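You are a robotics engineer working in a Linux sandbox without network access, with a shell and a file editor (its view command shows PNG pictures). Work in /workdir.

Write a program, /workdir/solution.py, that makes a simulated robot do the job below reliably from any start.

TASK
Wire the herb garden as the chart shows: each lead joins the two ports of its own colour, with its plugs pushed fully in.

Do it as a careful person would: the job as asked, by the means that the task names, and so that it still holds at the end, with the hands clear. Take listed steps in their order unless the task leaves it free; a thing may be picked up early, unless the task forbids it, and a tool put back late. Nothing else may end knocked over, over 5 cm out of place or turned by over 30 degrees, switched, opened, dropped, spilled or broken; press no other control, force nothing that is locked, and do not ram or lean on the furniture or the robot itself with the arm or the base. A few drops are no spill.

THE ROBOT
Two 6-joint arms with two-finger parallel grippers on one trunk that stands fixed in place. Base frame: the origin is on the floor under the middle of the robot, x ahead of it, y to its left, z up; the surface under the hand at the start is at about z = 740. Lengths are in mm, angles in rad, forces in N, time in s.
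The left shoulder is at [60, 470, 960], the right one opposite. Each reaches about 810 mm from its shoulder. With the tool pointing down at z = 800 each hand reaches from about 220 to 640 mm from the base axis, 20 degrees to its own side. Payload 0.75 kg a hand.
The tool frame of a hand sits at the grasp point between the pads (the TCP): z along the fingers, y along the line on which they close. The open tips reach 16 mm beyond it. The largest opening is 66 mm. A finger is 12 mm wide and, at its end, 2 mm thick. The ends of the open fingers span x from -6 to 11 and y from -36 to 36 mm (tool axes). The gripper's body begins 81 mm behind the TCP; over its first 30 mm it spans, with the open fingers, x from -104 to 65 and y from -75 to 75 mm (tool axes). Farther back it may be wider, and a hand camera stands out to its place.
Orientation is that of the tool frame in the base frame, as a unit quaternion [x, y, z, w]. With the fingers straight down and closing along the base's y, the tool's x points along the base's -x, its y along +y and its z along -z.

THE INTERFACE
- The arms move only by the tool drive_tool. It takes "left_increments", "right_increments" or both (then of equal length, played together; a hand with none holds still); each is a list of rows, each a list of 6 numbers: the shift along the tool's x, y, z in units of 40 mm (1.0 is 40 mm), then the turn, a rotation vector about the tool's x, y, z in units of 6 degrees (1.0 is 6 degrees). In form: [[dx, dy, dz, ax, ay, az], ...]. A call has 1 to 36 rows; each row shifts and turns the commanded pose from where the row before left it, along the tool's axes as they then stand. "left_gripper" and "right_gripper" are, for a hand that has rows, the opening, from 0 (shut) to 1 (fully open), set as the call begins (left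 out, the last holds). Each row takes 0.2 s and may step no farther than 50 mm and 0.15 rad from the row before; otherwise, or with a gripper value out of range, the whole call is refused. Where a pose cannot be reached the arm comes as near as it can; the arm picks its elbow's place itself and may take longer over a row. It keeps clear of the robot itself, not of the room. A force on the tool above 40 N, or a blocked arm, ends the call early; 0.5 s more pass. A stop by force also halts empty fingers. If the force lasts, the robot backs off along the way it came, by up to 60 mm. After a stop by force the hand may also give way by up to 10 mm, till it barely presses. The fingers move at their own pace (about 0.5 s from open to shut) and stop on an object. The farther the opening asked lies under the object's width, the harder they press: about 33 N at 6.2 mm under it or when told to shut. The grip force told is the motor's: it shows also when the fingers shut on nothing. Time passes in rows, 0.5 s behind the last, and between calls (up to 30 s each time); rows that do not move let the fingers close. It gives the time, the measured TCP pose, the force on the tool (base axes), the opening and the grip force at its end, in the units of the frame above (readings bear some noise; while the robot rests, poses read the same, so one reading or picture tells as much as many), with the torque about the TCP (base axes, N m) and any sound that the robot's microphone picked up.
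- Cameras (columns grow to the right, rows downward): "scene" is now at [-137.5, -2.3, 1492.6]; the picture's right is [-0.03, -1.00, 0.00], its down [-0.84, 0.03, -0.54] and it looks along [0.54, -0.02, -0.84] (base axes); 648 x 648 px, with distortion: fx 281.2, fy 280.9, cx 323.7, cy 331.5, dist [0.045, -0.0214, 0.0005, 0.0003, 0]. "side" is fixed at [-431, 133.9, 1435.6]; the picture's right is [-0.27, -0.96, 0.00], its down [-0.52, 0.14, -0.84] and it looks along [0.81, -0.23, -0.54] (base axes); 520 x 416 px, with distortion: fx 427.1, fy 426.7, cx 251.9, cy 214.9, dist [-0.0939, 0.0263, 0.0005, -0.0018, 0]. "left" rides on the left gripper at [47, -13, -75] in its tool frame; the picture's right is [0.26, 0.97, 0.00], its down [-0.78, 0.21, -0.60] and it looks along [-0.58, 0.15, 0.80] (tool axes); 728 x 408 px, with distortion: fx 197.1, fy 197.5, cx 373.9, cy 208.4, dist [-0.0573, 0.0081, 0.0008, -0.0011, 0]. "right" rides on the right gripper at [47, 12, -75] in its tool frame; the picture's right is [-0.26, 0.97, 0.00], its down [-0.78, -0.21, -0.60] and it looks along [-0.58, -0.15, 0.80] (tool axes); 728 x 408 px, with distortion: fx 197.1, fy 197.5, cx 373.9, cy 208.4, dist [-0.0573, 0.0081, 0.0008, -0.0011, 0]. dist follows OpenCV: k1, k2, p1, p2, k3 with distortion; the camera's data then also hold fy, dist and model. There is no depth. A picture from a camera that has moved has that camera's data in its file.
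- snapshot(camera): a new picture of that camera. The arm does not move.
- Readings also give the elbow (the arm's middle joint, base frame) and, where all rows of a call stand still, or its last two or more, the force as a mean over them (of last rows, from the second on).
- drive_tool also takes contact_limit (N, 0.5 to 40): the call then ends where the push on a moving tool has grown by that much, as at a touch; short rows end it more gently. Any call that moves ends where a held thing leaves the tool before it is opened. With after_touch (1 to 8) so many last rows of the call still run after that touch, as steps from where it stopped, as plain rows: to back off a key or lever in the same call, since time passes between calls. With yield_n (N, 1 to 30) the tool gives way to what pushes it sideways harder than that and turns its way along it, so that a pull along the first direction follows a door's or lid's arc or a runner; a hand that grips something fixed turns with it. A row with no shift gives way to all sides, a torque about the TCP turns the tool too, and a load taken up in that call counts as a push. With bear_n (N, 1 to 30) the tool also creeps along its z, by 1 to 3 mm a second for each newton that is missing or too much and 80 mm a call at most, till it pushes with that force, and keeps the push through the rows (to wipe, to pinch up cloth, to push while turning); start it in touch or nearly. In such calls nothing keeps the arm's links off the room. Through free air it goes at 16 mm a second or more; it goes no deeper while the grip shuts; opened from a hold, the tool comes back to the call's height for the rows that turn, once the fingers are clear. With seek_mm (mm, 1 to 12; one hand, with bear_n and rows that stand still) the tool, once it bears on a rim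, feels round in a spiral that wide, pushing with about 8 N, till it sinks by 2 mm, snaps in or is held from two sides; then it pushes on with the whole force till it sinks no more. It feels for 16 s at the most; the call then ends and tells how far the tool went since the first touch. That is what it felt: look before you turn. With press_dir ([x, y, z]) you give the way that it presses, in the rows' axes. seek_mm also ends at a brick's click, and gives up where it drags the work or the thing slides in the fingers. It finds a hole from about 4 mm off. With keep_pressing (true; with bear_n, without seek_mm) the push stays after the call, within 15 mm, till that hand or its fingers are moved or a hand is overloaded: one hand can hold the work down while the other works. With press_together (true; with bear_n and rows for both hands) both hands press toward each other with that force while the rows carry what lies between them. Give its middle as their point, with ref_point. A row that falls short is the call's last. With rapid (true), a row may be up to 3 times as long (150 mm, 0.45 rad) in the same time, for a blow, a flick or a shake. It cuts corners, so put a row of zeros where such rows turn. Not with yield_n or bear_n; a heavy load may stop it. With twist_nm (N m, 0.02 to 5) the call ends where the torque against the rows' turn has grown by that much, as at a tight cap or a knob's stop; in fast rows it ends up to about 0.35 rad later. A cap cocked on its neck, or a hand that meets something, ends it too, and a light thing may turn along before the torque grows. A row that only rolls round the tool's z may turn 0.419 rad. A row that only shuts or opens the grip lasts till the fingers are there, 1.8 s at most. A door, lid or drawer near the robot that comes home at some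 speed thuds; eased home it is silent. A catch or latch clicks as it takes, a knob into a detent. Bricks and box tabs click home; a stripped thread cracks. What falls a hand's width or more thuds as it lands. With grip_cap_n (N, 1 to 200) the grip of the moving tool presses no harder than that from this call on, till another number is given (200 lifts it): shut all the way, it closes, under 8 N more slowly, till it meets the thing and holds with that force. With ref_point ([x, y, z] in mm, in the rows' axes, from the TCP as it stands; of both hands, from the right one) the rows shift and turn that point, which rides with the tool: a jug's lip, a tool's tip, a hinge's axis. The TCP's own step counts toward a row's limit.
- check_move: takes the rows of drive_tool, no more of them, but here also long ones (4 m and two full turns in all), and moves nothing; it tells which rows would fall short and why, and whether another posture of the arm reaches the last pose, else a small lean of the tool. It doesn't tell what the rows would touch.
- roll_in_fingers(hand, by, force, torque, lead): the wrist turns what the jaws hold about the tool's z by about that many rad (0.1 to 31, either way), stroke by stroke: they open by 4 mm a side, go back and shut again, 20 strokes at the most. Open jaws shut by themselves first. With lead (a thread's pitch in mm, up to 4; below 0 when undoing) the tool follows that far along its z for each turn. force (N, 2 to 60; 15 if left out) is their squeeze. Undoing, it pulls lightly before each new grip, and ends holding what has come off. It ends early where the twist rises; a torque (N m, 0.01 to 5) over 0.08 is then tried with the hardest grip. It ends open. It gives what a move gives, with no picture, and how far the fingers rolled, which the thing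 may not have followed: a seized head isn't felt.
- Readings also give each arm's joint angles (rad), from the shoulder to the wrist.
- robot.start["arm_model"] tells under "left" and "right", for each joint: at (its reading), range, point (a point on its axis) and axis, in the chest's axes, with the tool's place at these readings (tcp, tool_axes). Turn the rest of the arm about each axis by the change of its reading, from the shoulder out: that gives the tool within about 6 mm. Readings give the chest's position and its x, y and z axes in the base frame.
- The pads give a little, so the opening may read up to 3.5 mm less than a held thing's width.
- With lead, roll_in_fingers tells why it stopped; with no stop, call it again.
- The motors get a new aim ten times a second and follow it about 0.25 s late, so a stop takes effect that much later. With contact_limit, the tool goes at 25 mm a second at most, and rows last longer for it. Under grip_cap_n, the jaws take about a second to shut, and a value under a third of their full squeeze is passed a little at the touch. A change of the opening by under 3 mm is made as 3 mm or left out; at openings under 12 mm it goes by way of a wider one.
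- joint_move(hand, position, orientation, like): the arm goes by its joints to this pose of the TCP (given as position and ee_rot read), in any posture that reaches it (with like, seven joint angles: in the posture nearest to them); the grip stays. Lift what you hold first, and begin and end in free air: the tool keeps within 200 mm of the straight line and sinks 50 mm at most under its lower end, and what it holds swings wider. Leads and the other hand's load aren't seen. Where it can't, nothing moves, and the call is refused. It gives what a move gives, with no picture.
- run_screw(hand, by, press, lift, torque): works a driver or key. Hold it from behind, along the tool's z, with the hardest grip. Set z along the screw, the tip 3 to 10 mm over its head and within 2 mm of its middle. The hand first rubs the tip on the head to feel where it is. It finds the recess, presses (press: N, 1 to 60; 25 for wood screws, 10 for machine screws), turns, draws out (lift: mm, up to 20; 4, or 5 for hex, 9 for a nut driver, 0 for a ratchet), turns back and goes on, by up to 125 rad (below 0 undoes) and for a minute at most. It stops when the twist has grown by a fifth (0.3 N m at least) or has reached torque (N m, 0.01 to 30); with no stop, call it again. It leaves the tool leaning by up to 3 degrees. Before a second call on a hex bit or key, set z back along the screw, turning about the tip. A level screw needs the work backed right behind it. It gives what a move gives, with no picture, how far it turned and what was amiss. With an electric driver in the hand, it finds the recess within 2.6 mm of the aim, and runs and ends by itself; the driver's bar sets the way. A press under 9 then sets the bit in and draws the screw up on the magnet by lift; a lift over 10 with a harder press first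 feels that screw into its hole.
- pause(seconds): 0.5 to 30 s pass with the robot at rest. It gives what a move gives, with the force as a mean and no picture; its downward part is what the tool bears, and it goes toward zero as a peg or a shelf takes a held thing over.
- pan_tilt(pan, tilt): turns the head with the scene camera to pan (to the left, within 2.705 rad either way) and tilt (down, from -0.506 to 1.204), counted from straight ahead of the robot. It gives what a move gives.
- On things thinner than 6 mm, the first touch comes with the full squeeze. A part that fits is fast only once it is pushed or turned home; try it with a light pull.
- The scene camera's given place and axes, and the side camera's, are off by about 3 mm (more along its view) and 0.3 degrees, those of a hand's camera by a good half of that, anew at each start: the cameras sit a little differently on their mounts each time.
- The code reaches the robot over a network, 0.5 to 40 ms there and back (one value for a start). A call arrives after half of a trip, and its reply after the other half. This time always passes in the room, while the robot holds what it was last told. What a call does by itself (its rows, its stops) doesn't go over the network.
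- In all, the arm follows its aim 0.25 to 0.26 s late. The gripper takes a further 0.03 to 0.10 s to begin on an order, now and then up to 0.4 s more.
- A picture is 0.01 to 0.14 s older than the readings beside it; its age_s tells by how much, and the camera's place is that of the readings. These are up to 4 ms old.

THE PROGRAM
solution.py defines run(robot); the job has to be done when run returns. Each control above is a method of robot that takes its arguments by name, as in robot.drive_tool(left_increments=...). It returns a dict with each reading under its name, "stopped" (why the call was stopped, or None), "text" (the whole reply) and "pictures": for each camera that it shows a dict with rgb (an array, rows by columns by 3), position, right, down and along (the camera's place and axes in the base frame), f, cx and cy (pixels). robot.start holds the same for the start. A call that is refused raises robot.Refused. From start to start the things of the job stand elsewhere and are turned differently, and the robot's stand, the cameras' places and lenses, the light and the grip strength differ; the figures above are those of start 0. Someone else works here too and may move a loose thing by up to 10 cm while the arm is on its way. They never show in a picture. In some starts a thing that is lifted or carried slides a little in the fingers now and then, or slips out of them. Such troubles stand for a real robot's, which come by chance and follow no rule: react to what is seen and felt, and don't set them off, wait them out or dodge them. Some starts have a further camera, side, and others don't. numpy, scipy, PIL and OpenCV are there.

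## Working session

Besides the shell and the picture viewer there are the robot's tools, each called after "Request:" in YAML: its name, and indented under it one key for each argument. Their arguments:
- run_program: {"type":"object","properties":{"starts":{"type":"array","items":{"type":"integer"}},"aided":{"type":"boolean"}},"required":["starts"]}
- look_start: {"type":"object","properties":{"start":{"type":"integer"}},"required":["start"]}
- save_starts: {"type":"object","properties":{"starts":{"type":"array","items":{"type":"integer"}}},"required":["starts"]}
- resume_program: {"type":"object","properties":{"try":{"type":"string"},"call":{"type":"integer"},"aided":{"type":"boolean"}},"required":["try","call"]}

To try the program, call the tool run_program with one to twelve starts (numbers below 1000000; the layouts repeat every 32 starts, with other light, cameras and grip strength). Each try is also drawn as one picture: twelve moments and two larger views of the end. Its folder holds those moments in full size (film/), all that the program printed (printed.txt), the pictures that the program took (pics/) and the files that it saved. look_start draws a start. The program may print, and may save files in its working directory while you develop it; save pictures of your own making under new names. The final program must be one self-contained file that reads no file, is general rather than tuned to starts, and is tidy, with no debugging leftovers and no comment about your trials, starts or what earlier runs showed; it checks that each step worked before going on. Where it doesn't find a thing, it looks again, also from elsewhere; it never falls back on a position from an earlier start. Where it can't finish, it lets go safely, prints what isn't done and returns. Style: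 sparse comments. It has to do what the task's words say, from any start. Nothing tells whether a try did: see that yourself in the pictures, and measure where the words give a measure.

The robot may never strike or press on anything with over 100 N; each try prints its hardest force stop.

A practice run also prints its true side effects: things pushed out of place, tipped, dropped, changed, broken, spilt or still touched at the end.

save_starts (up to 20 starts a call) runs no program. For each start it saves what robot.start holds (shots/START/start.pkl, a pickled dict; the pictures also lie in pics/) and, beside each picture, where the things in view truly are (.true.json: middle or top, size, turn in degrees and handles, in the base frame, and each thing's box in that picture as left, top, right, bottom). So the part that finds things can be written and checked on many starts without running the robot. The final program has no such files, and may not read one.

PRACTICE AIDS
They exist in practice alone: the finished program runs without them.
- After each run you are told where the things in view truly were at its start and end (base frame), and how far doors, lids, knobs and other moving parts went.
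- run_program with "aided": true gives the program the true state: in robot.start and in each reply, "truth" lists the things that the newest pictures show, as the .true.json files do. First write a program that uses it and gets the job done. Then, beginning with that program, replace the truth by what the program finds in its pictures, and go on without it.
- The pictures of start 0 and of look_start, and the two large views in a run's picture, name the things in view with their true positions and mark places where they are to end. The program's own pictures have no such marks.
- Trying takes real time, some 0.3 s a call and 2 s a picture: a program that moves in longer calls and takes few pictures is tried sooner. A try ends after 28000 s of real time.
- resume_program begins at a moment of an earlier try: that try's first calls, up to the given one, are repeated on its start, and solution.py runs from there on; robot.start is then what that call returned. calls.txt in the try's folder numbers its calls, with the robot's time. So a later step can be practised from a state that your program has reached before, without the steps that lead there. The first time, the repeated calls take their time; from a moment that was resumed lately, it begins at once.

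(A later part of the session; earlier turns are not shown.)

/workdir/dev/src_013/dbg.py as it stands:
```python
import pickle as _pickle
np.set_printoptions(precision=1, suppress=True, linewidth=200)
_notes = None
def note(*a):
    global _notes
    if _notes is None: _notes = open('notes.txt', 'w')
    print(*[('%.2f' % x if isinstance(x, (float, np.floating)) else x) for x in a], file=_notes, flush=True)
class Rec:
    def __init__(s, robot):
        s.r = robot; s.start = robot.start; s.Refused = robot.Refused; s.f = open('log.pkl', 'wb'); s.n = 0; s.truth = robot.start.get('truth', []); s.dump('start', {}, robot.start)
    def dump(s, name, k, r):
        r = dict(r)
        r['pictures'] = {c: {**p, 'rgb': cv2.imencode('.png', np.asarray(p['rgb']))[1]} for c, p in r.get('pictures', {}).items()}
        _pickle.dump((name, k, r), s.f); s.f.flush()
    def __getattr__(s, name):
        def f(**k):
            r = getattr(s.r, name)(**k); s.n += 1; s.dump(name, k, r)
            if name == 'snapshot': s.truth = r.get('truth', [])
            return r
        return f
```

```bash
cd /workdir; cat src/arm.py src/plan.py src/dbg.py
```

```text
# ---------------------------------------------------------------- arms

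JOINT_LOW = np.array([-2.9, -1.7, 0.45, -2.9, 0.05, -2.9])
JOINT_HIGH = np.array([2.9, 1.19, 3.0, 2.9, 2.1, 2.9])
COMPLIANCE = np.array([5.2, 3.6, 3.0, 10, 5, 10]) * 1e-6  # rad per N mm
FULL_OPENING = 66.0


class Arm:
    """One arm, with its kinematics and the pose that it was last told.

    skew turns the hand's axes as they are read into the true ones.
    """

    def __init__(self, robot, name):
        self.robot, self.name = robot, name
        model = robot.start['arm_model'][name]
        points = np.array(model['point'])
        upper, fore, hand = points[3] - points[1], points[5] - points[3], model['tcp'] - points[5]
        self.shoulder = robot.start['chest position'] + points[1]
        self.links = norm(upper), norm(fore), norm(hand)
        self.crank = model['at'][3] - np.arccos(unit(upper) @ unit(fore))
        self.sense, self.learnt = np.zeros(6), np.zeros((2, 6))
        self.skew, self.snapped = np.eye(3), False
        self.read(robot.start)
        self.aim = self.p, self.R

    def fk(self, q):
        waist = turn(Z * q[0])
        fore = waist @ turn(Y * (q[1] + q[2]))
        R = fore @ turn(Z * q[3]) @ turn(Y * q[4]) @ turn(Z * q[5])
        upper = waist @ turn(Y * (q[1] + self.crank))
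        return self.shoulder + np.c_[upper[:, 2], fore[:, 2], R[:, 2]] @ self.links, self.skew @ R

    def ik(self, p, R):
        (upper, fore, hand), R = self.links, self.skew.T @ R
        w = p - hand * R[:, 2] - self.shoulder
        bend = np.arccos(np.clip((w @ w - upper ** 2 - fore ** 2) / (2 * upper * fore), -1, 1))
        lean = (np.arctan2(np.hypot(w[0], w[1]), w[2])
                - np.arctan2(fore * np.sin(bend), upper + fore * np.cos(bend)))
        waist = np.arctan2(w[1], w[0])
        M = (turn(Z * waist) @ turn(Y * (lean + bend))).T @ R
        return np.array([waist, lean - self.crank, bend + self.crank, np.arctan2(M[1, 2], M[0, 2]),
                         np.arccos(np.clip(M[2, 2], -1, 1)), np.arctan2(M[2, 1], -M[2, 0])])

    def read(self, reply):
        self.p = np.array(reply[self.name + '_position'], float)
        self.R = self.skew @ Rotation.from_quat(reply[self.name + '_ee_rot']).as_matrix()
        self.q = self.ik(self.p, self.R)
        self.joints = list(reply[self.name + '_joint angles'])
        self.force = np.array(reply[self.name + '_force'], float)
        self.opening = reply[self.name + '_opening']
        self.snapped |= 'snap' in str(reply.get('heard'))
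        self.reply = reply  #D

    def correct(self, rotation):
        self.skew, self.R = rotation @ self.skew, rotation @ self.R

    def jacobian(self, q, point):
        """How a point, given in tool axes, moves with each joint."""
        places = [p + R @ point for p, R in map(self.fk, q + 1e-4 * np.eye(7, 6))]
        return (np.array(places[:6]) - places[6]).T / 1e-4

    def lead(self, q):
        """How far each joint's aim must lie from q to make up for its sag and friction."""
        fore = np.sin(q[1] + q[2])
        hand = self.fk(q)[1][:, 2] @ heading(q[0])
        weight = 0.6 * np.sin(q[1] + self.crank) + 0.4 * fore + 0.15 * hand
        sag = np.array([0, -3 - 29.5 * weight, -0.5 - 6.3 * fore, 0, 1 - 4 * hand, 0])
        friction = np.array([3.5, 12 + 11.5 * weight, 7.5, 4, 4.5, 3])
        back, forth = self.learnt
        return (sag + self.sense * friction) / 1e3 + (forth + back + self.sense * (forth - back)) / 2

    def send(self, poses, still=0, opening=None):
        """Commands these poses in turn. False if the move was cut short."""
        rows = []
        for p, R in poses:
            (p0, R0), R = self.aim, self.skew.T @ R
            spin = turn_vector(R0.T @ R)
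            n = int(max(norm(p - p0) / 48, norm(spin) / 0.145)) + 1
            for k in range(n):
                shift = (R0 @ turn(spin * k / n)).T @ (p - p0) / n
                rows.append([*(shift / 40), *(np.degrees(spin / n) / 6)])
            self.aim = p, R
        rows += [[0.0] * 6] * still
        options = {} if opening is None else {self.name + '_gripper': opening / FULL_OPENING}
        for i in range(0, len(rows), 36):
            reply = self.robot.drive_tool(**{self.name + '_increments': rows[i:i + 36]}, **options)
            self.read(reply)
            if reply['stopped'] or 'out of reach' in reply['text']:
                note('   CUT', self.name, reply['stopped'], [l for l in reply['text'].split('\n') if 'reach' in l])  #D
                self.resync()
                return False
        return True

    def follow(self, path, loads=0.0, learn=False, **options):
        """Follows joint positions. With learn, what the big joints fall short by corrects later leads."""
        before, run, poses = self.q, np.zeros(6), []
        for q, load in zip(path, np.broadcast_to(loads, (len(path), 6))):
            sense = np.where(abs(q - before) > 3e-4, np.sign(q - before), self.sense)
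            run = run * (sense == self.sense) + abs(q - before)
            before, self.sense = q, sense
            poses.append(self.fk(q + self.lead(q) + load))
        if not self.send(poses, **options):
            return False
        if learn:
            for joint in np.flatnonzero(run[:3] > 0.012):
                short = np.clip(path[-1][joint] - self.q[joint], -0.012, 0.012)
                self.learnt[int(self.sense[joint] > 0), joint] += 0.3 * short
            note('        track', self.p - self.fk(path[-1])[0], self.learnt[:, :3].ravel() * 1e3, self.force)  #D
        return True

    def line(self, p, R, step=20.0, learn=True, **options):
        spin = turn_vector(R @ self.R.T)
        n = int(max(norm(p - self.p) / step, norm(spin) / 0.1)) + 1
        return self.follow([self.ik(self.p + t * (p - self.p), turn(spin * t) @ self.R)
                            for t in np.arange(1, n + 1) / n], learn=learn, **options)

    def travel(self, p, R, **options):
        """A long move: the wrist joints turn evenly while the hand keeps to the straight line."""
        goal = self.ik(p, R)
        n = int(max(norm(p - self.p) / 38, abs(goal - self.q).max() / 0.09)) + 1
        path = []
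        for t in np.arange(1, n + 1) / n:
            q, place = self.q + t * (goal - self.q), self.p + t * (p - self.p)
            for _ in range(4):
                J = self.jacobian(q, np.zeros(3))[:, :3]
                q[:3] += np.linalg.solve(J.T @ J + 900 * np.eye(3), J.T @ (place - self.fk(q)[0]))
                q[:3] = np.clip(q[:3], np.minimum(JOINT_LOW, goal)[:3], np.maximum(JOINT_HIGH, goal)[:3])
            path.append(q)
        return self.follow(path, **options)

    def strain(self, p, R):
        """Zero for an easy posture, more near the limits, infinite out of reach."""
        q = self.ik(p, R)
        wrist = p - self.links[2] * R[:, 2] - self.shoulder
        if (q < JOINT_LOW).any() or (q > JOINT_HIGH).any() or np.hypot(*wrist[:2]) < 100:
            return np.inf
        return 30 * max(q[1] - 1.05, 0) + 40 * max(0.35 - q[4], 0)

    def extension(self, p, R):
        return norm(p - self.links[2] * R[:, 2] - self.shoulder)

    def reaches(self, p, R):
        p0, R0 = self.aim
        row = [*(R0.T @ (p - p0) / 40), *(np.degrees(turn_vector(R0.T @ self.skew.T @ R)) / 6)]
        return 'short' not in self.robot.check_move(**{self.name + '_increments': [row]})['text']

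    def at_ease(self, lift=0.0):
        self.sense = np.array([0, -lift, 0, 0, 0, 0])
        return self.fk(self.q + self.lead(self.q))

    def relax(self, lift=0.0):
        """Takes the load off whatever the hand presses on; lift takes the shoulder's friction off it too."""
        self.send([self.at_ease(lift)])

    def resync(self):
        """Gives the arm a known aim again, where it stands."""
        p, R = self.at_ease()
        p, R = self.aim = p, self.skew.T @ R
        try:
            self.read(self.robot.joint_move(hand=self.name, position=p.tolist(), like=self.joints,
                                            orientation=Rotation.from_matrix(R).as_quat().tolist()))
        except self.robot.Refused as refusal:
            note('   REFUSED', refusal)  #D
            self.aim = self.p, self.skew.T @ self.R

    def grip(self, opening):
        self.send([], still=2, opening=opening)

    def touch_down(self, p, R, up, depth):
        """Goes to p and on against up, till the hand rests on something."""
        lag = None
        for drop in np.arange(0, depth + 1, 3.0):
            if not self.line(p - up * drop, R, 3, learn=False):
                break
            short = (self.p - p) @ up + drop
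            note('        down', drop, short, self.force)  #D
            lag = np.clip(short, -1, 1) if lag is None else lag
            if short - lag > 2.8 or self.force @ up > 15:
                break
        self.relax(0.5)

    def push(self, pivot, R, advance, force, gentle, leans):
        """Goes on along x from where the hand is, bearing force on the pivot and leaning round it.

        While the arm stretches, its friction adds to the force that is read, so it bears no more than gentle then.
        """
        point = self.R.T @ (pivot - self.p)
        path = []
        for k, lean in enumerate(leans, 1):
            axes = turn(lean) @ R
            path.append(self.ik(pivot + X * advance * k / len(leans) - axes @ point, axes))
        drawing_in = np.diff([q[2] for q in [self.q] + path]) > 0.004
        forces = np.where(drawing_in, force, min(force, gentle))
        return self.follow(path, np.outer(forces, COMPLIANCE * self.jacobian(self.q, point)[0]))

# ---------------------------------------------------------------- planning

TRAVEL_Z = TABLE_Z + 88
CLEAR_OF_FACE = 125.0
PLATFORM_X, PLATFORM_Z = 170.0, 845.0
MARGIN = 5.0
PAD_X, FINGER_END = 5.0, 20.0
TILTS = np.radians([30, 25, 37])


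@dataclass(eq=False)
class Port:
    colour: str
    place: np.ndarray
    filled: bool = False
    home: bool = False
    pushes: int = 0


@dataclass(eq=False)
class Plug:
    colour: str
    centre: np.ndarray
    yaw: float


@dataclass
class Held:
    """A plug between the fingers, in tool axes."""
    centre: np.ndarray
    pitch: float

    @property
    def tip(self):
        return self.centre + TIP * held_axis(self.pitch)

    def pose(self, mouth, roll):
        """The hand's pose that puts the tip at the mouth, pointing along x."""
        R = orient(0, self.pitch, roll)
        return mouth - R @ self.tip, R


def usual_hold(tilt):
    return Held(np.array([PAD_X, 0, FINGER_END - 4]), tilt)


@dataclass
class Grasp:
    arm: Arm
    tilt: float
    roll: float
    along: float = -2.0
    side: float = 0.0
    opening: float = 25.0

    def pose(self, centre, yaw):
        """The hand round a lying plug, with a fingertip on the table."""
        R = orient(yaw, self.tilt, self.roll)
        tips = grid(np.array([[-1], [11]]), np.array([-1, 1]) * (self.opening / 2 + 1), FINGER_END)
        depth = ((tips @ R[2]).min() + BODY_R - PAD_X * R[2, 0]) / R[2, 2]
        return centre + self.along * heading(yaw) - R @ [PAD_X, self.side, depth], R

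    def up(self, yaw):
        return turn(Z * yaw) @ turn(X * self.roll) @ Z


@dataclass
class Entry:
    """A hand and its posture for pushing a plug into a port."""
    cost: float
    arm: Arm
    tilt: float
    roll: float


def hand_hull(opening):
    """Points on the outside of the fingers, the gripper's body, its cameras and the wrist."""
    points = [(x, side * (opening / 2 + 2 + 33 * min(k, 1)), FINGER_END - 55 * k)
              for k in np.arange(0, 1.6, 0.125) for side in (-1, 1) for x in (-1 - 9 * k, 11 + 4 * k)]
    for box in (((-20, 20), (-75, 75), (-81, -111)), ((30, 65), (-30, 30), (-62, -100)),
                ((-104,), (-25, 25), (-88, -140)), ((-45, 45), (-45, 45), (-220,))):
        points += itertools.product(*box)
    return np.array(points)


class Planner:
    """Chooses hands and postures, with places as the scene camera sees them."""

    def __init__(self, arms, ports):
        self.arms, self.ports = arms, ports
        self.face = ports[0].place[0]
        self.entries = {}

    def room(self, P, ports):
        """How far these points keep from plugs in those ports."""
        offsets = [P - port.place for port in ports]
        return min((norm(d - np.clip(d[:, :1], -40, 0) * X, axis=1).min() - BODY_R for d in offsets), default=99)

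    def clearance(self, p, R, opening):
        P = p + hand_hull(opening) @ R.T
        ahead, height = self.face - P[:, 0], P[:, 2] - TABLE_Z
        gaps = [np.maximum(ahead, height - 65), np.maximum(ahead + 8, height - 165), ahead + 25,
                np.maximum(P[:, 0] - PLATFORM_X, P[:, 2] - PLATFORM_Z)]
        return min(np.min(gaps), self.room(P, [port for port in self.ports if port.filled]))

    def entry(self, arm, port, tilt):
        neighbours = [p for p in self.ports if p.filled and 0 < norm(p.place - port.place) < 70]
        key = arm, port, round(tilt, 3), *neighbours
        if key not in self.entries:
            best = Entry(np.inf, arm, tilt, 0.0)
            for roll in np.radians([0, 6, -6, 12, -12, 18, -18, 24, -24, 30, -30]):
                p, R = usual_hold(tilt).pose(port.place, roll)
                home = p + X * PIN_LENGTH
                cost = (max(arm.strain(q, R) for q in (p - X * 30, home + X * 12, self.gate(p, R)[0]))
                        + 12 * abs(roll) + 40 * max(abs(roll) - 0.33, 0) + 20 * abs(tilt - TILTS[0])
                        + max(arm.extension(home, R) - 470, 0) ** 2 / 300
                        + 3 * max(4 - self.room(home + hand_hull(20) @ R.T, neighbours), 0))
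                if cost < best.cost:
                    best = Entry(cost, arm, tilt, roll)
            self.entries[key] = best
        return self.entries[key]

    def ways_in(self, port):
        """The entries to a port that are nearly as good as the best, best first."""
        ways = sorted((self.entry(arm, port, tilt) for arm in self.arms for tilt in TILTS), key=lambda e: e.cost)
        return [way for way in ways if way.cost < ways[0].cost + 16]

    def gate(self, p, R):
        """A pose from which p is reached in a straight line, and in which the hand may swing freely."""
        return np.array([min(p[0], self.face - CLEAR_OF_FACE), p[1], max(p[2], TRAVEL_Z)]), R

    def grasp_cost(self, grasp, centre, yaw):
        p, R = grasp.pose(centre, yaw)
        strain = grasp.arm.strain(p, R)
        if not np.isfinite(strain):
            return np.inf
        for q in (p + Y * 10 + X * 6, p - Y * 10 + X * 6, self.gate(p + 60 * grasp.up(yaw), R)[0]):
            if not np.isfinite(grasp.arm.strain(q, R)):
                return np.inf
        gap = self.clearance(p, R, grasp.opening)
        return (0.5 * strain + 22 * abs(grasp.roll) + 0.25 * max(MARGIN + 8 - gap, 0)
                + 100 * max(MARGIN - gap, 0))

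    def direct(self, plug, port):
        """The cheapest way from the table straight into the port, as cost, grasp and entry; or None."""
        best, ways = (45, None, None), self.ways_in(port)
        for entry in ways:
            cost = entry.cost - ways[0].cost
            for roll in np.radians([0, 8, -8, 15, -15]) if cost < best[0] else []:
                grasp = Grasp(entry.arm, entry.tilt, roll)
                total = cost + self.grasp_cost(grasp, plug.centre, plug.yaw)
                if total < best[0]:
                    best = total, grasp, entry
        return best if best[1] else None

    def any_grasp(self, plug):
        """The best grasp that will do for moving a plug on the table."""
        best = 2000, None
        for arm, tilt, roll in itertools.product(self.arms, np.radians([15, 0, 30, -15]),
                                                 np.radians([0, 10, -10, 18, -18, 26, -26, 34, -34])):
            grasp = Grasp(arm, tilt, roll, along=0.0, opening=25.0 if abs(roll) < 0.4 else 22.0)
            cost = self.grasp_cost(grasp, plug.centre, plug.yaw) + 25 * abs(tilt * roll) + 3 * abs(tilt - 0.3)
            if cost < best[0]:
                best = cost, grasp
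        return best[1]

    def free_spot(self, view, plug, grasp, port, avoid=()):
        """Where to lay a held plug so that it can be taken well for this port: a Plug, or None."""
        xs = np.arange(max(self.face - 220, PLATFORM_X + 90), self.face - 99, 8.0)
        ys = np.arange(-620, 480, 10.0)
        centres = grid(xs[:, None], ys, TABLE_Z + BODY_R).reshape(-1, 1, 3)
        yaws = np.radians(np.arange(-135, 136, 22.5))
        a = heading(yaws)
        busy = np.minimum(3 * np.max([view.mask(c, False) * (0.3 if c == plug.colour else 1) for c in TINT], 0), 1)
        cost = 0.0
        for along, side in itertools.product(range(-24, 49, 6), range(-24, 25, 6)):
            weight = 1.0 if abs(along) < 19 and abs(side) < 19 else 0.3 if abs(side) < 13 else 0.05
            cost = cost + weight * view.at(centres + along * a + side * np.cross(Z, a) - 3 * Z, busy)
        cost = 4 * cost + norm(centres - plug.centre, axis=-1) / 60 + 1.5 * (1 - a @ heading(plug.yaw))
        cost += np.maximum(centres[..., 0] - self.face + 140, 0) / 12 + norm(centres - port.place, axis=-1) / 100
        cost[(centres + TIP * a)[..., 0] < self.face - 245] = np.inf
        for place in avoid:
            cost[norm(centres[:, 0] - place, axis=-1) < 35] += 20
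        for end in (p for p in self.ports if p.colour == plug.colour and p.filled):
            slack = max(norm(plug.centre - end.place), norm(port.place - end.place) + 170)
            cost[norm(centres[:, 0] - end.place, axis=-1) > slack] = np.inf

        def within(arm, tilt, reach):
            wrist = centres - a * 210 * np.sin(tilt) + Z * 210 * np.cos(tilt)
            return norm(wrist - arm.shoulder, axis=-1) < reach

        cost[~within(grasp.arm, grasp.tilt, 590)] = np.inf
        cost += 40 * ~np.any([within(way.arm, way.tilt, 575) for way in self.ways_in(port)], 0)
        level = Grasp(grasp.arm, grasp.tilt, 0.0, grasp.along)
        best = np.inf, None
        for k in np.argsort(cost, axis=None)[:250]:
            i, j = np.unravel_index(k, cost.shape)
            if cost[i, j] >= best[0]:
                break
            spot = Plug(plug.colour, centres[i, 0], yaws[j])
            total = cost[i, j] + 0.3 * self.grasp_cost(level, spot.centre, spot.yaw)
            if total < best[0]:
                onward = self.direct(spot, port)
                total += 0.5 * onward[0] if onward else 50
            if total < best[0]:
                best = total, spot
        note('   spot', best)  #D
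        return best[1]
import pickle as _pickle
np.set_printoptions(precision=1, suppress=True, linewidth=200)
LIMIT = 1700
_notes = None
def note(*a):
    global _notes
    if _notes is None: _notes = open('notes.txt', 'w')
    print(*[('%.2f' % x if isinstance(x, (float, np.floating)) else x) for x in a], file=_notes, flush=True)
class Rec:
    def __init__(s, robot):
        s.r = robot; s.start = robot.start; s.Refused = robot.Refused; s.f = open('log.pkl', 'wb'); s.n = 0; s.time = 0; s.truth = robot.start.get('truth', []); s.dump('start', {}, robot.start)
    def dump(s, name, k, r):
        r = dict(r)
        r['pictures'] = {c: {**p, 'rgb': cv2.imencode('.png', np.asarray(p['rgb']))[1]} for c, p in r.get('pictures', {}).items()}
        _pickle.dump((name, k, r), s.f); s.f.flush()
    def near(s, colour, arm):
        return [(*[round(v) for v in t['centre']], round(t['yaw'] % 180), round(t['tilt'])) for t in s.truth if t['name'] == colour + ' plug' and norm(arm.p - t['centre']) < 75]
    def lying(s, colour):
        return [(*[round(v) for v in t['centre']], round((t['yaw'] + 90) % 180)) for t in s.truth if t['name'] == colour + ' plug']
    def __getattr__(s, name):
        def f(**k):
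            r = getattr(s.r, name)(**k); s.n += 1; s.dump(name, k, r)
            s.truth = r.get('truth', s.truth); s.time = r.get('time', s.time)
            return r
        return f
```

```bash
cd /workdir; cat src/job.py
```

```text
# ---------------------------------------------------------------- the job

MAX_ROUNDS = 40
FLUSH = 2.0
SWAY = np.radians([(3, 0, 1.5), (0, 1.5, 0), (-3, 0, -1.5), (0, -1.5, 0)] * 2 + [(0, 0, 0)])


def same(plug, other, within):
    return other is not None and other.colour == plug.colour and norm(other.centre - plug.centre) < within


class Job:
    def __init__(self, robot):
        self.robot = robot
        self.arms = [Arm(robot, 'left'), Arm(robot, 'right')]
        self.wood, self.mouths = {}, {}
        self.grip_offset = {arm: np.zeros(3) for arm in self.arms}
        self.ports, self.planner, self.scene = [], None, None
        self.failures = []
        self.fresh = self.corrected = None
        self.drag = np.zeros(3)

    # ---- looking

    def look(self, camera):
        view = View(self.robot.snapshot(camera=camera)['pictures'][camera], self.wood.get(camera, WOOD))
        note('      pic', self.robot.n, camera)  #D
        if camera not in self.wood and self.planner:
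            self.wood[camera] = view.balance(self.planner.face)
        return view

    def look_from(self, arm, level=False):
        """A picture of the hand's camera. With level, it also tells how the hand is truly turned."""
        view = self.look(arm.name).turned(arm.skew, arm.p)
        if level:
            rotation = find_skew(view)
            arm.correct(rotation)
            view = view.turned(rotation, arm.p)
        return view

    def survey_ports(self):
        best = 0, []
        for pan, tilt in ((-0.05, 0.95), (0.1, 0.85), (-0.2, 1.05), (0.0, 0.75)):
            self.robot.pan_tilt(pan=pan, tilt=tilt)
            view = self.look('scene')
            view.balance(500)
            best = max(best, find_ports(view), key=lambda found: found[0])
            if best[0] > 0.5:
                break
        if best[0] > 0.15:
            self.ports = [Port(*found) for found in best[1]]
            self.planner = Planner(self.arms, self.ports)
        note('ports', [(p.colour, p.place) for p in self.ports])  #D

    def free_ports(self, colour):
        return [p for p in self.ports if p.colour == colour and not p.filled]

    def plugged_in(self, view, colour, centre):
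        """Whether what seems to lie at centre is a plug in a port."""
        raised = view.p + (centre - view.p) * (PORT_Z - view.p[2]) / (centre[2] - view.p[2])
        return any(p.filled and p.colour == colour and abs(raised[1] - p.place[1]) < 14
                   and raised[0] > p.place[0] - 50 for p in self.ports)

    def survey_plugs(self):
        view = self.scene = self.look('scene')
        face, plugs = self.planner.face, []
        for colour in TINT:
            count = len(self.free_ports(colour))
            if not count:
                continue
            found = find_lying(view, view.mask(colour), np.arange(face - 285, face - 7, 2.0),
                               np.arange(-740, 600, 2.0), TABLE_Z + BODY_R)
            note('  ', colour, [(round(float(s), 2), c[:2], round(np.degrees(y) % 360)) for s, c, y in found[:3]], self.robot.lying(colour))  #D
            found = [(score - 0.15 * self.failed_at(colour, c, 'unseen'), c, yaw) for score, c, yaw in found
                     if not self.plugged_in(view, colour, c)]
            found.sort(key=lambda f: -f[0])
            plugs += [Plug(colour, c, yaw) for score, c, yaw in found[:count] if score > 0.2]
        for plug in plugs:
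            if same(plug, self.corrected, 20):
                plug.yaw = self.corrected.yaw
        return plugs

    def failed_at(self, colour, place, *kinds):
        return sum(c == colour and norm(p - place) < 25 and (kind in kinds or not kinds)
                   for c, p, kind in self.failures)

    def fail(self, plug, kind):
        note('   FAIL', plug.colour, kind)  #D
        self.failures.append((plug.colour, plug.centre, kind))

    def sight_plug(self, arm, plug, reach, trust):
        """A lying plug as the hand's camera sees it, with the view; or None."""
        view = self.look_from(arm)
        centre, g = plug.centre, np.arange(-reach, reach + 0.1, 1.5)
        found = find_lying(view, view.mask(plug.colour), centre[0] + g, centre[1] + g, centre[2], plug.yaw, trust)
        for score, c, yaw in sorted(found, key=lambda f: norm(f[1] - centre) / 150 - f[0])[:2]:
            fit = fit_lying(view, plug.colour, c, yaw) if score > 0.45 else None
            note('      lying', score, c, np.degrees(yaw), fit)  #D
            if fit and fit[2] > 0.35 and abs(fit[0][2] - centre[2]) < 25:
                return Plug(plug.colour, fit[0], np.arctan2(fit[1][1], fit[1][0])), view
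        return None

    def sight_port(self, port, entry):
        """Looks at a port between the open fingers, in the posture that will plug it."""
        arm, mouth = entry.arm, port.place
        if (arm, port) in self.mouths:
            return self.mouths[arm, port]
        for back, reach in ((30, 32), (15, 12), (15, 12)):
            p, R = usual_hold(entry.tilt).pose(mouth - X * back + Z * 11, entry.roll)
            if back > 20:
                self.approach(arm, p, R, opening=54)
            else:
                arm.line(p, R, 8)
            view = self.look_from(arm, level=True)
            ring = search_ring(view, mouth, port.colour, reach)
            ring = None if ring is None else fit_ring(view, ring, port.colour)
            if ring is None:
                return None
            shift, mouth = norm(ring - mouth), ring
            if shift < 8 and back < 20:
                break
        note('   mouth', mouth, mouth - port.place)  #D
        self.mouths[arm, port] = mouth
        return mouth

    def sight_held(self, arm, colour, held):
        view = self.look_from(arm)
        fit = fit_held(view.in_frame(arm.p, arm.R), colour, held.centre, held.pitch)
        note('      held', fit and (fit[0], round(np.degrees(fit[1]), 1)), arm.opening, self.robot.near(colour, arm))  #D
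        return view, Held(*fit) if fit else held

    # ---- moving

    def withdraw(self, arm):
        p, R = self.planner.gate(arm.p, arm.R)
        if norm(p - arm.p) > 3:
            arm.line(p, R)

    def approach(self, arm, p, R, **options):
        self.withdraw(arm)
        arm.travel(*self.planner.gate(p, R), **options)
        arm.line(p, R, 15)

    def park(self, arm):
        if self.planner:
            self.withdraw(arm)
            arm.line(arm.p + Z * max(TRAVEL_Z + 40 - arm.p[2], 0), arm.R)
        arm.travel(np.array([290, arm.shoulder[1] * 1.03, TABLE_Z + 290]), orient(0, -0.2))
        arm.resync()

    # ---- handling

    def fit_fingers(self, view, plug, grasp):
        """Shifts and narrows the grasp so that the fingers come down beside the plug and on nothing else."""
        foreign = view.foreign(plug.colour)
        a, b = heading(plug.yaw), np.cross(Z, heading(plug.yaw))
        along, side = np.arange(-24, 46.0), np.arange(-26, 26.1, 0.5)
        points = plug.centre + along[:, None, None] * a + side[:, None] * b
        busy = np.maximum(view.at(points - 4 * Z, foreign),
                          view.at(points - 4 * Z, view.mask(plug.colour)) * (abs(side) > 13))
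        busy[:, abs(side) < 7] = view.at(points + 5 * Z, foreign)[:, abs(side) < 7]
        options = []
        for at, left, right in itertools.product((0, 3, -3, 6), (12.5, 11, 9.5), (12.5, 11, 9.5)):
            left, right = min(left, grasp.opening / 2), min(right, grasp.opening / 2)
            zone = busy[abs(along - grasp.along - at + 1) < 9][:, (side < left + 3.5) & (side > -right - 3.5)]
            options.append((zone.sum() / 2 + 1.2 * abs(at) + 2 * (25 - left - right), at, left, right))
        blocked, at, left, right = min(options)
        covered = busy[along > 4][:, abs(side) < 4].sum() / 2
        note('      fingers blocked', blocked, 'at', at, left, right, 'covered', covered)  #D
        return Grasp(grasp.arm, grasp.tilt, grasp.roll, grasp.along + at, (right - left) / 2, left + right), covered > 8

    def pick(self, plug, grasp):
        """Takes a plug off the table. Gives how it is held, or None."""
        arm, seen, offset = grasp.arm, plug, self.grip_offset[grasp.arm]
        p, R = grasp.pose(plug.centre, plug.yaw)
        self.approach(arm, p + 70 * grasp.up(plug.yaw) - 20 * heading(plug.yaw), R, opening=grasp.opening + 4)
        for reach, trust, height in ((50, 0.05, 36), (25, 0.2, 16), (18, 0.3, None)):
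            sight = self.sight_plug(arm, seen, reach, trust)
            if sight is None:
                return self.fail(plug, 'unseen')
            moved, (seen, view) = norm((sight[0].centre - seen.centre)[:2]), sight
            if heading(seen.yaw) @ heading(plug.yaw) < 0.9:
                self.corrected = Plug(plug.colour, plug.centre, seen.yaw)
                return self.fail(plug, 'turned')
            if moved > reach - 10:
                return self.fail(plug, 'moved')
            p, R = grasp.pose(seen.centre, seen.yaw)
            if height:
                arm.line(p + height * grasp.up(seen.yaw) - R @ offset, R, 10)
        self.corrected = None
        grasp, covered = self.fit_fingers(view, seen, grasp)
        p, R = grasp.pose(seen.centre, seen.yaw)
        p, up = p - R @ offset, grasp.up(seen.yaw)
        if not arm.reaches(p, R):
            return self.fail(plug, 'cramped')
        arm.line(p + 10 * up, R, 3, opening=grasp.opening)
        arm.touch_down(p + 6 * up, R, up, 15)
        note('      touch', R.T @ (arm.p - p), arm.force)  #D
        if abs(grasp.roll) > 0.2:
            arm.grip(17)
            arm.touch_down(arm.p, R, Z, 6)
            note('      touch', R.T @ (arm.p - p), arm.force)  #D
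        held = Held(arm.R.T @ (seen.centre - arm.p) * [1, 0, 1] + offset, grasp.tilt)
        arm.grip(0)
        note('      shut', arm.opening, held.centre)  #D
        if not 10.5 < arm.opening < 15:
            arm.grip(grasp.opening)
            arm.line(arm.p + 40 * up, R, 10)
            return self.fail(plug, 'missed')
        if covered:
            arm.line(arm.p + 6 * up, R, 6)
            arm.line(arm.p - 45 * heading(seen.yaw) + 4 * up, R, 10)
        arm.line(arm.p + 40 * up, R, 10)
        self.withdraw(arm)
        if arm.opening < 10:
            return self.fail(plug, 'slipped')
        return held

    def lay(self, plug, grasp, port):
        """Puts the held plug down where there is room for the next grasp."""
        arm = grasp.arm
        avoid = [p for c, p, _ in self.failures if c == plug.colour]
        spot = self.planner.free_spot(self.scene, plug, grasp, port, avoid)
        if spot is None:
            spot = Plug(plug.colour, np.array([min(arm.p[0], self.planner.face - CLEAR_OF_FACE), arm.p[1],
                                               TABLE_Z + BODY_R]), plug.yaw)
        p, R = Grasp(arm, grasp.tilt, 0.0, grasp.along).pose(spot.centre, spot.yaw)
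        self.approach(arm, p + Z * 26, R)
        arm.touch_down(p + Z * 12, R, Z, 30)
        note('      laid', arm.p - p, arm.opening)  #D
        arm.grip(22)
        arm.line(arm.p + Z * 40, R, 10)
        self.fresh = spot

    def enter(self, port, entry, held):
        """Brings the held plug's pin into the port. Gives how it is held then, or None."""
        arm, mouth, trim = entry.arm, self.mouths[entry.arm, port], np.zeros(3)

        def advance(x, offset, step):
            """Moves the tip to x before the mouth; gives how far it is off to the side."""
            p, R = held.pose(mouth + [x, *offset], entry.roll)
            arm.line(p + trim, R, step, learn=False)
            error = arm.p + arm.R @ held.tip - mouth - [x, *offset]
            note('      aim', x, error, trim, arm.force, self.robot.near(port.colour, arm))  #D
            return error

        _, held = self.sight_held(arm, port.colour, held)
        self.grip_offset[arm] = held.centre * Y
        if not 0.25 < held.pitch < 0.85:
            return None
        self.approach(arm, *held.pose(mouth + [-45, 0, 6], entry.roll))
        misses = [(2.5, 0), (-2.5, 0), (0, -2.5), (0, 2.5), (0, 0), (0, 0)]
        for _ in range(9):
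            trim -= 0.6 * advance(-26, (0, 2), 6) * [0, 1, 1]
            trim -= 0.6 * advance(-12, (0, 0), 4) * [0, 1, 1]
            self.drag = arm.force
            if arm.opening < 10:
                return None
            view, held = self.sight_held(arm, port.colour, held)
            ring = fit_ring(view, mouth, port.colour, mouth[0])
            if ring is None:
                ring = search_ring(view, mouth, port.colour, 7)
                ring = None if ring is None else fit_ring(view, ring, port.colour, mouth[0])
            if ring is not None and norm(ring - mouth) < 7:
                mouth = self.mouths[arm, port] = ring
            error = advance(-3, misses[-1], 2.5) * [0, 1, 1]
            trim -= 0.6 * error
            if norm(error) < 3 and misses:
                if advance(8, misses.pop(), 2)[0] > -4.5:
                    return held
            if not misses:
                break
            arm.line(*held.pose(mouth + [-18, 0, 0], entry.roll), 6, learn=False)
            arm.line(*held.pose(mouth + [-42, 0, 5], entry.roll), 12, learn=False)
        return None

    def push_home(self, port, entry, held):
        """Pushes in short steps, swaying, and harder where the plug doesn't yield, till it goes no farther."""
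        arm, mouth = entry.arm, self.mouths[entry.arm, port]
        arm.snapped, force, gained, stalls = False, 6.0, 3.0, 0
        gentle = max(np.sqrt(max(33 ** 2 - norm(self.drag[1:]) ** 2, 0)) + self.drag[0], 5)
        port.pushes += 1
        for _ in range(30):
            tip = arm.p + arm.R @ held.tip
            depth = tip[0] - mouth[0]
            arm.push(tip - X * depth, orient(0, held.pitch, entry.roll), np.clip(gained, 1, 3), force, gentle, SWAY)
            gained = (arm.p + arm.R @ held.tip - tip)[0]
            note('      push F', force, gentle, 'd', depth + gained, 'g', gained, (tip - mouth)[1:], arm.force, arm.snapped, self.robot.near(port.colour, arm))  #D
            if arm.snapped:
                stalls += 4 if gained < 0.6 else 1.5
            else:
                stalls = stalls + 1 if gained < 0.6 and force >= 33 else 0
            if stalls >= 4 or arm.opening < 10 or norm((tip - mouth)[1:]) > 12:
                break
            force = min(force + 3 * (gained < 2), 33)
        arm.relax()
        note('      relaxed', arm.force, self.robot.near(port.colour, arm))  #D
        arm.grip(22)
        arm.line(arm.p + turn(X * entry.roll) @ [-8, 0, 34], arm.R, 8, learn=False)

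    def inspect(self, port, entry):
        """Looks how far the plug is in, from above it. Gives the gap between body and face, or None."""
        arm, gap = entry.arm, None
        for shift in ((0, 0, 0), (-12, 4, 4), (10, -4, 8)):
            arm.line(arm.p + shift, arm.R, 8, learn=False, opening=42)
            view = self.look_from(arm)
            mouth = find_arch(view, port.colour, self.mouths[arm, port])
            gap = None if mouth is None else fit_seated(view, port.colour, mouth)
            if gap is not None:
                break
        port.filled, port.home = gap is not None, gap is not None and gap < FLUSH
        note('   RESULT', port.colour, gap, port.home, self.robot.near(port.colour, arm), 't', self.robot.time)  #D
        return gap

    def seat(self, port, entry, held):
        """Pushes a plug home and checks it; takes hold of it again if it stands out."""
        arm = entry.arm
        while True:
            self.push_home(port, entry, held)
            gap = self.inspect(port, entry)
            if gap is None or port.home or port.pushes >= 3:
                return
            held = self.take_again(port, entry, gap)
            if held is None:
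                return

    def take_again(self, port, entry, gap):
        arm, held = entry.arm, usual_hold(entry.tilt)
        held.centre += self.grip_offset[arm]
        p, R = held.pose(self.mouths[arm, port] + X * (PIN_LENGTH - gap), entry.roll)
        up = turn(X * entry.roll) @ Z
        arm.line(p + 24 * up - 6 * X, R, 6, opening=24)
        arm.line(p + 12 * up - 3 * X, R, 4)
        arm.line(p, R, 4, learn=False)
        arm.grip(0)
        note('      again', arm.opening, arm.p - p)  #D
        if 10.5 < arm.opening < 15:
            return self.sight_held(arm, port.colour, held)[1]
        arm.grip(24)
        arm.line(p + 34 * up, R, 8)
        return None

    def plug_in(self, plug, grasp, port, entry):
        if self.sight_port(port, entry) is None:
            return self.fail(plug, 'no port')
        held = self.pick(plug, grasp)
        if held is None:
            return
        held = self.enter(port, entry, held)
        if held is None:
            self.fail(plug, 'no entry')
            if entry.arm.opening > 10:
                self.lay(plug, grasp, port)
            return
        port.pushes = 0
        self.seat(port, entry, held)

    # ---- deciding

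    def wanted_port(self, plug, plugs):
        """The free port of the plug's colour on its own side of the lead."""
        ports = sorted(self.free_ports(plug.colour), key=lambda p: p.place[1])
        return ports[-any(p.colour == plug.colour and p.centre[1] < plug.centre[1] for p in plugs)]

    def step(self, plugs):
        """Deals with one plug: those near the devices first, before others are plugged in over them."""
        face = self.planner.face

        def urgency(plug):
            setbacks = self.failed_at(plug.colour, plug.centre, 'unseen', 'missed', 'cramped', 'no port', 'no entry')
            return face - plug.centre[0] - 200 * same(plug, self.fresh, 40) + 60 * setbacks

        def in_front(port, plug):
            return any(p is not plug and face - p.centre[0] < 95 and abs(p.centre[1] - port.place[1]) < 75
                       for p in plugs)

        plugs = sorted(plugs, key=urgency)
        for patient, plug in itertools.product((True, False), plugs):
            port = self.wanted_port(plug, plugs)
            way = self.planner.direct(plug, port)
            if way and in_front(port, plug):
                if patient:
                    continue
                way = None if face - plug.centre[0] < 95 else way
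            if self.failed_at(plug.colour, plug.centre, 'cramped'):
                way = None
            self.fresh = None
            if way:
                _, grasp, entry = way
                note('PLUG', plug, grasp.arm.name, np.degrees([grasp.tilt, grasp.roll, entry.roll]), port.place, way[0], 't', self.robot.time)  #D
                self.plug_in(plug, grasp, port, entry)
                return grasp.arm
            grasp = self.planner.any_grasp(plug)
            if grasp:
                note('MOVE', plug, grasp.arm.name, np.degrees([grasp.tilt, grasp.roll]), 't', self.robot.time)  #D
                if self.pick(plug, grasp):
                    self.lay(plug, grasp, port)
                return grasp.arm
        return None

    def run(self):
        for arm in self.arms:
            self.park(arm)
        self.survey_ports()
        if not self.ports:
            print('Not done: the ports were not found.')
            return
        for _ in range(MAX_ROUNDS):
            if all(port.filled for port in self.ports):
                break
            if self.robot.time > LIMIT: break  #D
            arm = self.step(self.survey_plugs())
            if arm is None:
                break
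            self.park(arm)
        for port in self.ports:
            if not port.home:
                print('Not done: the %s port at y = %.0f has no plug pushed home.' % (port.colour, port.place[1]))


def run(robot):
    robot = Rec(robot)  #D
    Job(robot).run()
```

```bash
cd /workdir; cat src/d7.py src/d3.py src/d1.py src/env.py src/n.sh src/v.py src/t1.py; ls; ls runs 2>/dev/null | tail -20; ls dev | head -50
```

```text
from d6 import *
def fit_rear(view,colour,centre,pitch,sp):
    g = np.arange(-12, 12.1, 1.5)
    centres = centre + grid(g[:, None, None], np.arange(-2, 2.1, 1)[:, None], g).reshape(-1, 1, 3)
    pitches = pitch + np.radians([-6,0,6])
    score = plug_score(view, view.mask(colour) + view.foreign(colour) / 2, centres, held_axis(pitches))
    score -= 0.012 * norm(centres - centre, axis=-1) + 0.3 * abs(pitches - pitch)
    i, j = np.unravel_index(score.argmax(), score.shape)
    return centres[i,0]-BODY_HALF*held_axis(pitches[j])
def refit(view,colour,rear,pitch,reaches,front):
    a=held_axis(pitch)
    def visible(points, a):
        along, side = points @ a, points[:, 1] * np.sign(view.p[1])
        return ~((side > 2) & (along > -8)) & ~((along < -13) & (abs(side) < 4.5)) & (along<front)
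    fit=fit_body(view,colour,lambda x:(rear+x+BODY_HALF*a,a),np.array([8,2,6]),visible,reaches)
    return rear if fit is None else fit[0]-BODY_HALF*a
def scan2(v,F,rear,P,prior,e,pw,sig,lo,hi):
    ps=np.arange(lo,hi,0.5);S=np.array([front_edges(v,F,rear,np.radians(p),P) for p in ps])
    vis=np.clip((S[:,3]-1)/3,0,1)
    sc=S[:,0]+e*(vis*(S[:,1]-P['b']*S[:,2])+(1-vis)*0.3)-pw*np.log1p(((ps-prior)/sig)**2)
    return ps[sc.argmax()]
if __name__=='__main__':
    P=dict(r=2.2,w=1.25,s=0.5,c=3,b=0.3)
    for k in (0,1):
        rng=np.random.default_rng(0);E=[]
        for d in D:
            if d['k']!=k or not d['fit'] or d['pitch']<10: continue
            v=d['view'];F=features(v,P);prior=d['pitch']+rng.normal()*4
            c=np.array(d['fit'][:3]);rear=c-BODY_HALF*held_axis(np.radians(d['fit'][3]))
            p1=scan2(v,F,rear,P,prior,0,0.1,5,10,58)
            p1b=scan2(v,F,rear,P,p1,1,0.15,2,p1-4,p1+4.1)
            rear2=refit(v,d['col'],rear,np.radians(p1),(3,2,2),13)
            p2=scan2(v,F,rear2,P,prior,0,0.1,5,10,58)
            p3=scan2(v,F,rear2,P,p2,1,0.15,2,p2-4,p2+4.1)
            E.append(np.array([d['fit'][3],p1,p1b,p2,p3])-d['pitch'])
        print(k);print(np.percentile(E,[0,2,5,16,50,84,95,98,100],axis=0).T.round(1))
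from env import *
D=pickle.load(open('/workdir/dev/held.pkl','rb'))
for d in D:
    Rt=d['skew']@d['R'];ps=np.radians(np.arange(-10,90,0.1));z=(held_axis(ps)@Rt.T)[:,2]
    d['pitch']=np.degrees(ps[abs(z-np.sin(np.radians(d['truth']['tilt']-90))).argmin()])
    d['view']=View({**d['pic'],'rgb':cv2.imdecode(d['pic']['rgb'],1)},d['wood']).in_frame(d['p'],d['R'])
if __name__=='__main__':
    for k in (0,1):
        e=np.array([d['fit'][3]-d['pitch'] for d in D if d['k']==k and d['fit']]);print(k,np.percentile(e,[2,5,16,50,84,95,98]))
    print(np.sort([b['pitch']-a['pitch'] for a,b in zip(D,D[1:]) if a['k']==0 and b['k']==1]).round(1))
    print(np.sort([a['pitch']-a['tilt'] for a in D if a['k']==0]).round())
# dataset of held pictures: picture in tool frame, colour, fit, truth
from env import *
import re,sys
D=[]
for f in sorted(glob.glob('/workdir/runs/01[7-9]*/notes.txt')):
    run=f[14:].split('/')[0];L=load(run+'/'if 0 else run);T=open(f).read().replace('array','').replace('np.float64','').split('\n')
    skew={'left':np.eye(3),'right':np.eye(3)};wood={}
    face=None
    for l in T:
        s=l.strip()
        if s.startswith('ports [') : face=float(re.search(r'\[(\d+)\.',s)[1])
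        if l.startswith(('PLUG','MOVE')): col=re.search(r"'(\w+)'",l)[1];k=0;tilt=float(re.search(r'(left|right) \[\s*(-?\d+)',l)[2])
        if s.startswith('pic'):
            n,cam=int(s.split()[1]),s.split()[2]
            if cam!='scene' and cam not in wood: wood[cam]=View(pic(L[n][2])).balance(face)
        if s.startswith('skew'): skew[cam]=turn(np.radians(list(map(float,re.findall(r'-?\d+\.?\d*',s)))))@skew[cam]
        if s.startswith('again'): k=-99
        if s.startswith(('held (','held None')):
            r=L[n][2];m=n
            while cam+'_position' not in L[m][2]: m-=1
            q=L[m][2];p=np.array(q[cam+'_position']);R=Rotation.from_quat(q[cam+'_ee_rot']).as_matrix()
            tr=[t for t in r.get('truth',q.get('truth',[])) if t['name']==col+' plug' and norm(p-t['centre'])<75]
            fit=list(map(float,re.findall(r'-?[\d.]+',s)[:4])) if 'None' not in s[:10] else None
            if k>=0 and tr: D.append(dict(run=run,n=n,k=k,col=col,cam=cam,pic=r['pictures'][cam],p=p,R=R,skew=skew[cam],wood=wood[cam],fit=fit,truth=tr[0],tilt=tilt))
            k+=1
pickle.dump(D,open('/workdir/dev/held.pkl','wb'));print(len(D),D[0]['truth'])
import sys
sys.path.insert(0,'/workdir/src')
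from logs import *
VERB=[False]
def note(*a):
    if VERB[0]: print(*a)
for _f in ('head.py','vis.py','arm.py','plan.py'):
    try: exec(open('/workdir/src/'+_f).read())
    except FileNotFoundError: pass
#!/bin/bash
# usage: n.sh RUN [grep pattern]
sed -e 's/array//g; s/np.float64//g; s/stopped in row \([0-9]*\) ([a-z]* hand): the force on the tool passed its limit at \([0-9]*\) N.*/FSTOP\1/; s/Plug(colour=//; s/\(\.[0-9][0-9]\)[0-9]*/\1/g; s/[()]//g; s/  */ /g; s/\[ /[/g' /workdir/runs/$1*/notes.txt | grep -E "${2:-.}" | cut -c1-${W:-170}
# usage: v.py RUN cols scale [x0,y0,x1,y1] callnums...
import sys;sys.path.append('/workdir/dev')
from logs import *
from tile import tile
run,cols,scale=sys.argv[1],int(sys.argv[2]),float(sys.argv[3]);ns=sys.argv[4:];crop=None
if ',' in ns[0]: crop=list(map(int,ns[0].split(',')));ns=ns[1:]
L=load(run);ims=[]
for n in ns:
    name,k,r=L[int(n)];im=np.ascontiguousarray(pic(r)['rgb'][...,::-1])
    if k.get('camera') in('left','right'): im=im[::-1,::-1]
    if crop: im=im[crop[1]:crop[3],crop[0]:crop[2]]
    im=cv2.resize(np.ascontiguousarray(im),None,fx=scale,fy=scale,interpolation=cv2.INTER_CUBIC if scale>1 else cv2.INTER_AREA)
    cv2.putText(im,str(n),(3,16),0,0.55,(255,0,255),2);ims.append(im)
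tile(ims,cols)
from env import *
import json,time,env
REL=dict(orange=(0,342),blue=(101,384),green=(192,300),red=(426,738),yellow=(468,601))
def pics():
    for f in sorted(glob.glob('../runs/017*')):
        L=load(f[8:])
        for n in range(12):
            if L[n][0]=='snapshot' and L[n-1][0]=='pan_tilt': yield f[8:],pic(L[n][2])
    for s in list(range(32))+list(range(100,120)): yield s,pickle.load(open(f'../shots/{s}/start.pkl','rb'))['pictures']['scene']
t=time.time()
for s,p in pics():
    v=View(p);v.balance(500)
    q,P=find_ports(v,list(HUE)*2,np.arange(380,680,2.))
    d=np.array([sorted(p[1] for n,p in P if n==c) for c in REL])-np.array(list(REL.values()));m=np.median(d)
    bad=abs(d-m).max()>12
    if not bad: pickle.dump(P,open(f'/tmp/ports{s}.pkl','wb'))
    print(s,'%.1f'%q,'BAD %s %s'%(P[0][1][0],(d-m).ravel().round()) if bad else '',end=' | ')
print(time.time()-t)
__pycache__
dev
pics
runs
shots
solution.py
src
start0
009_start0
010_start0
011_start0
012_start0
013_start0
014_start0
015_start0
015_start1
016_start1
016_start2
016_start3
016_start9
017_start0
017_start1
017_start2
017_start3
017_start4
017_start5
017_start6
017_start7
a1.py
a2.py
a3.py
a4.py
a5.py
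a6.py
a7.py
a8.py
a9.py
arm.py
b1.py
b2.py
b3.py
b4.py
build.py
cq13.pkl
e1.py
e2.py
e3.py
e4.py
geo.py
held.pkl
kin.py
logs.py
lying.pkl
m0.png
m1.png
m2.png
m3.png
mont.py
obs005.pkl
rec.py
src_013
tile.py
v.png
v1.png
vis.py
```

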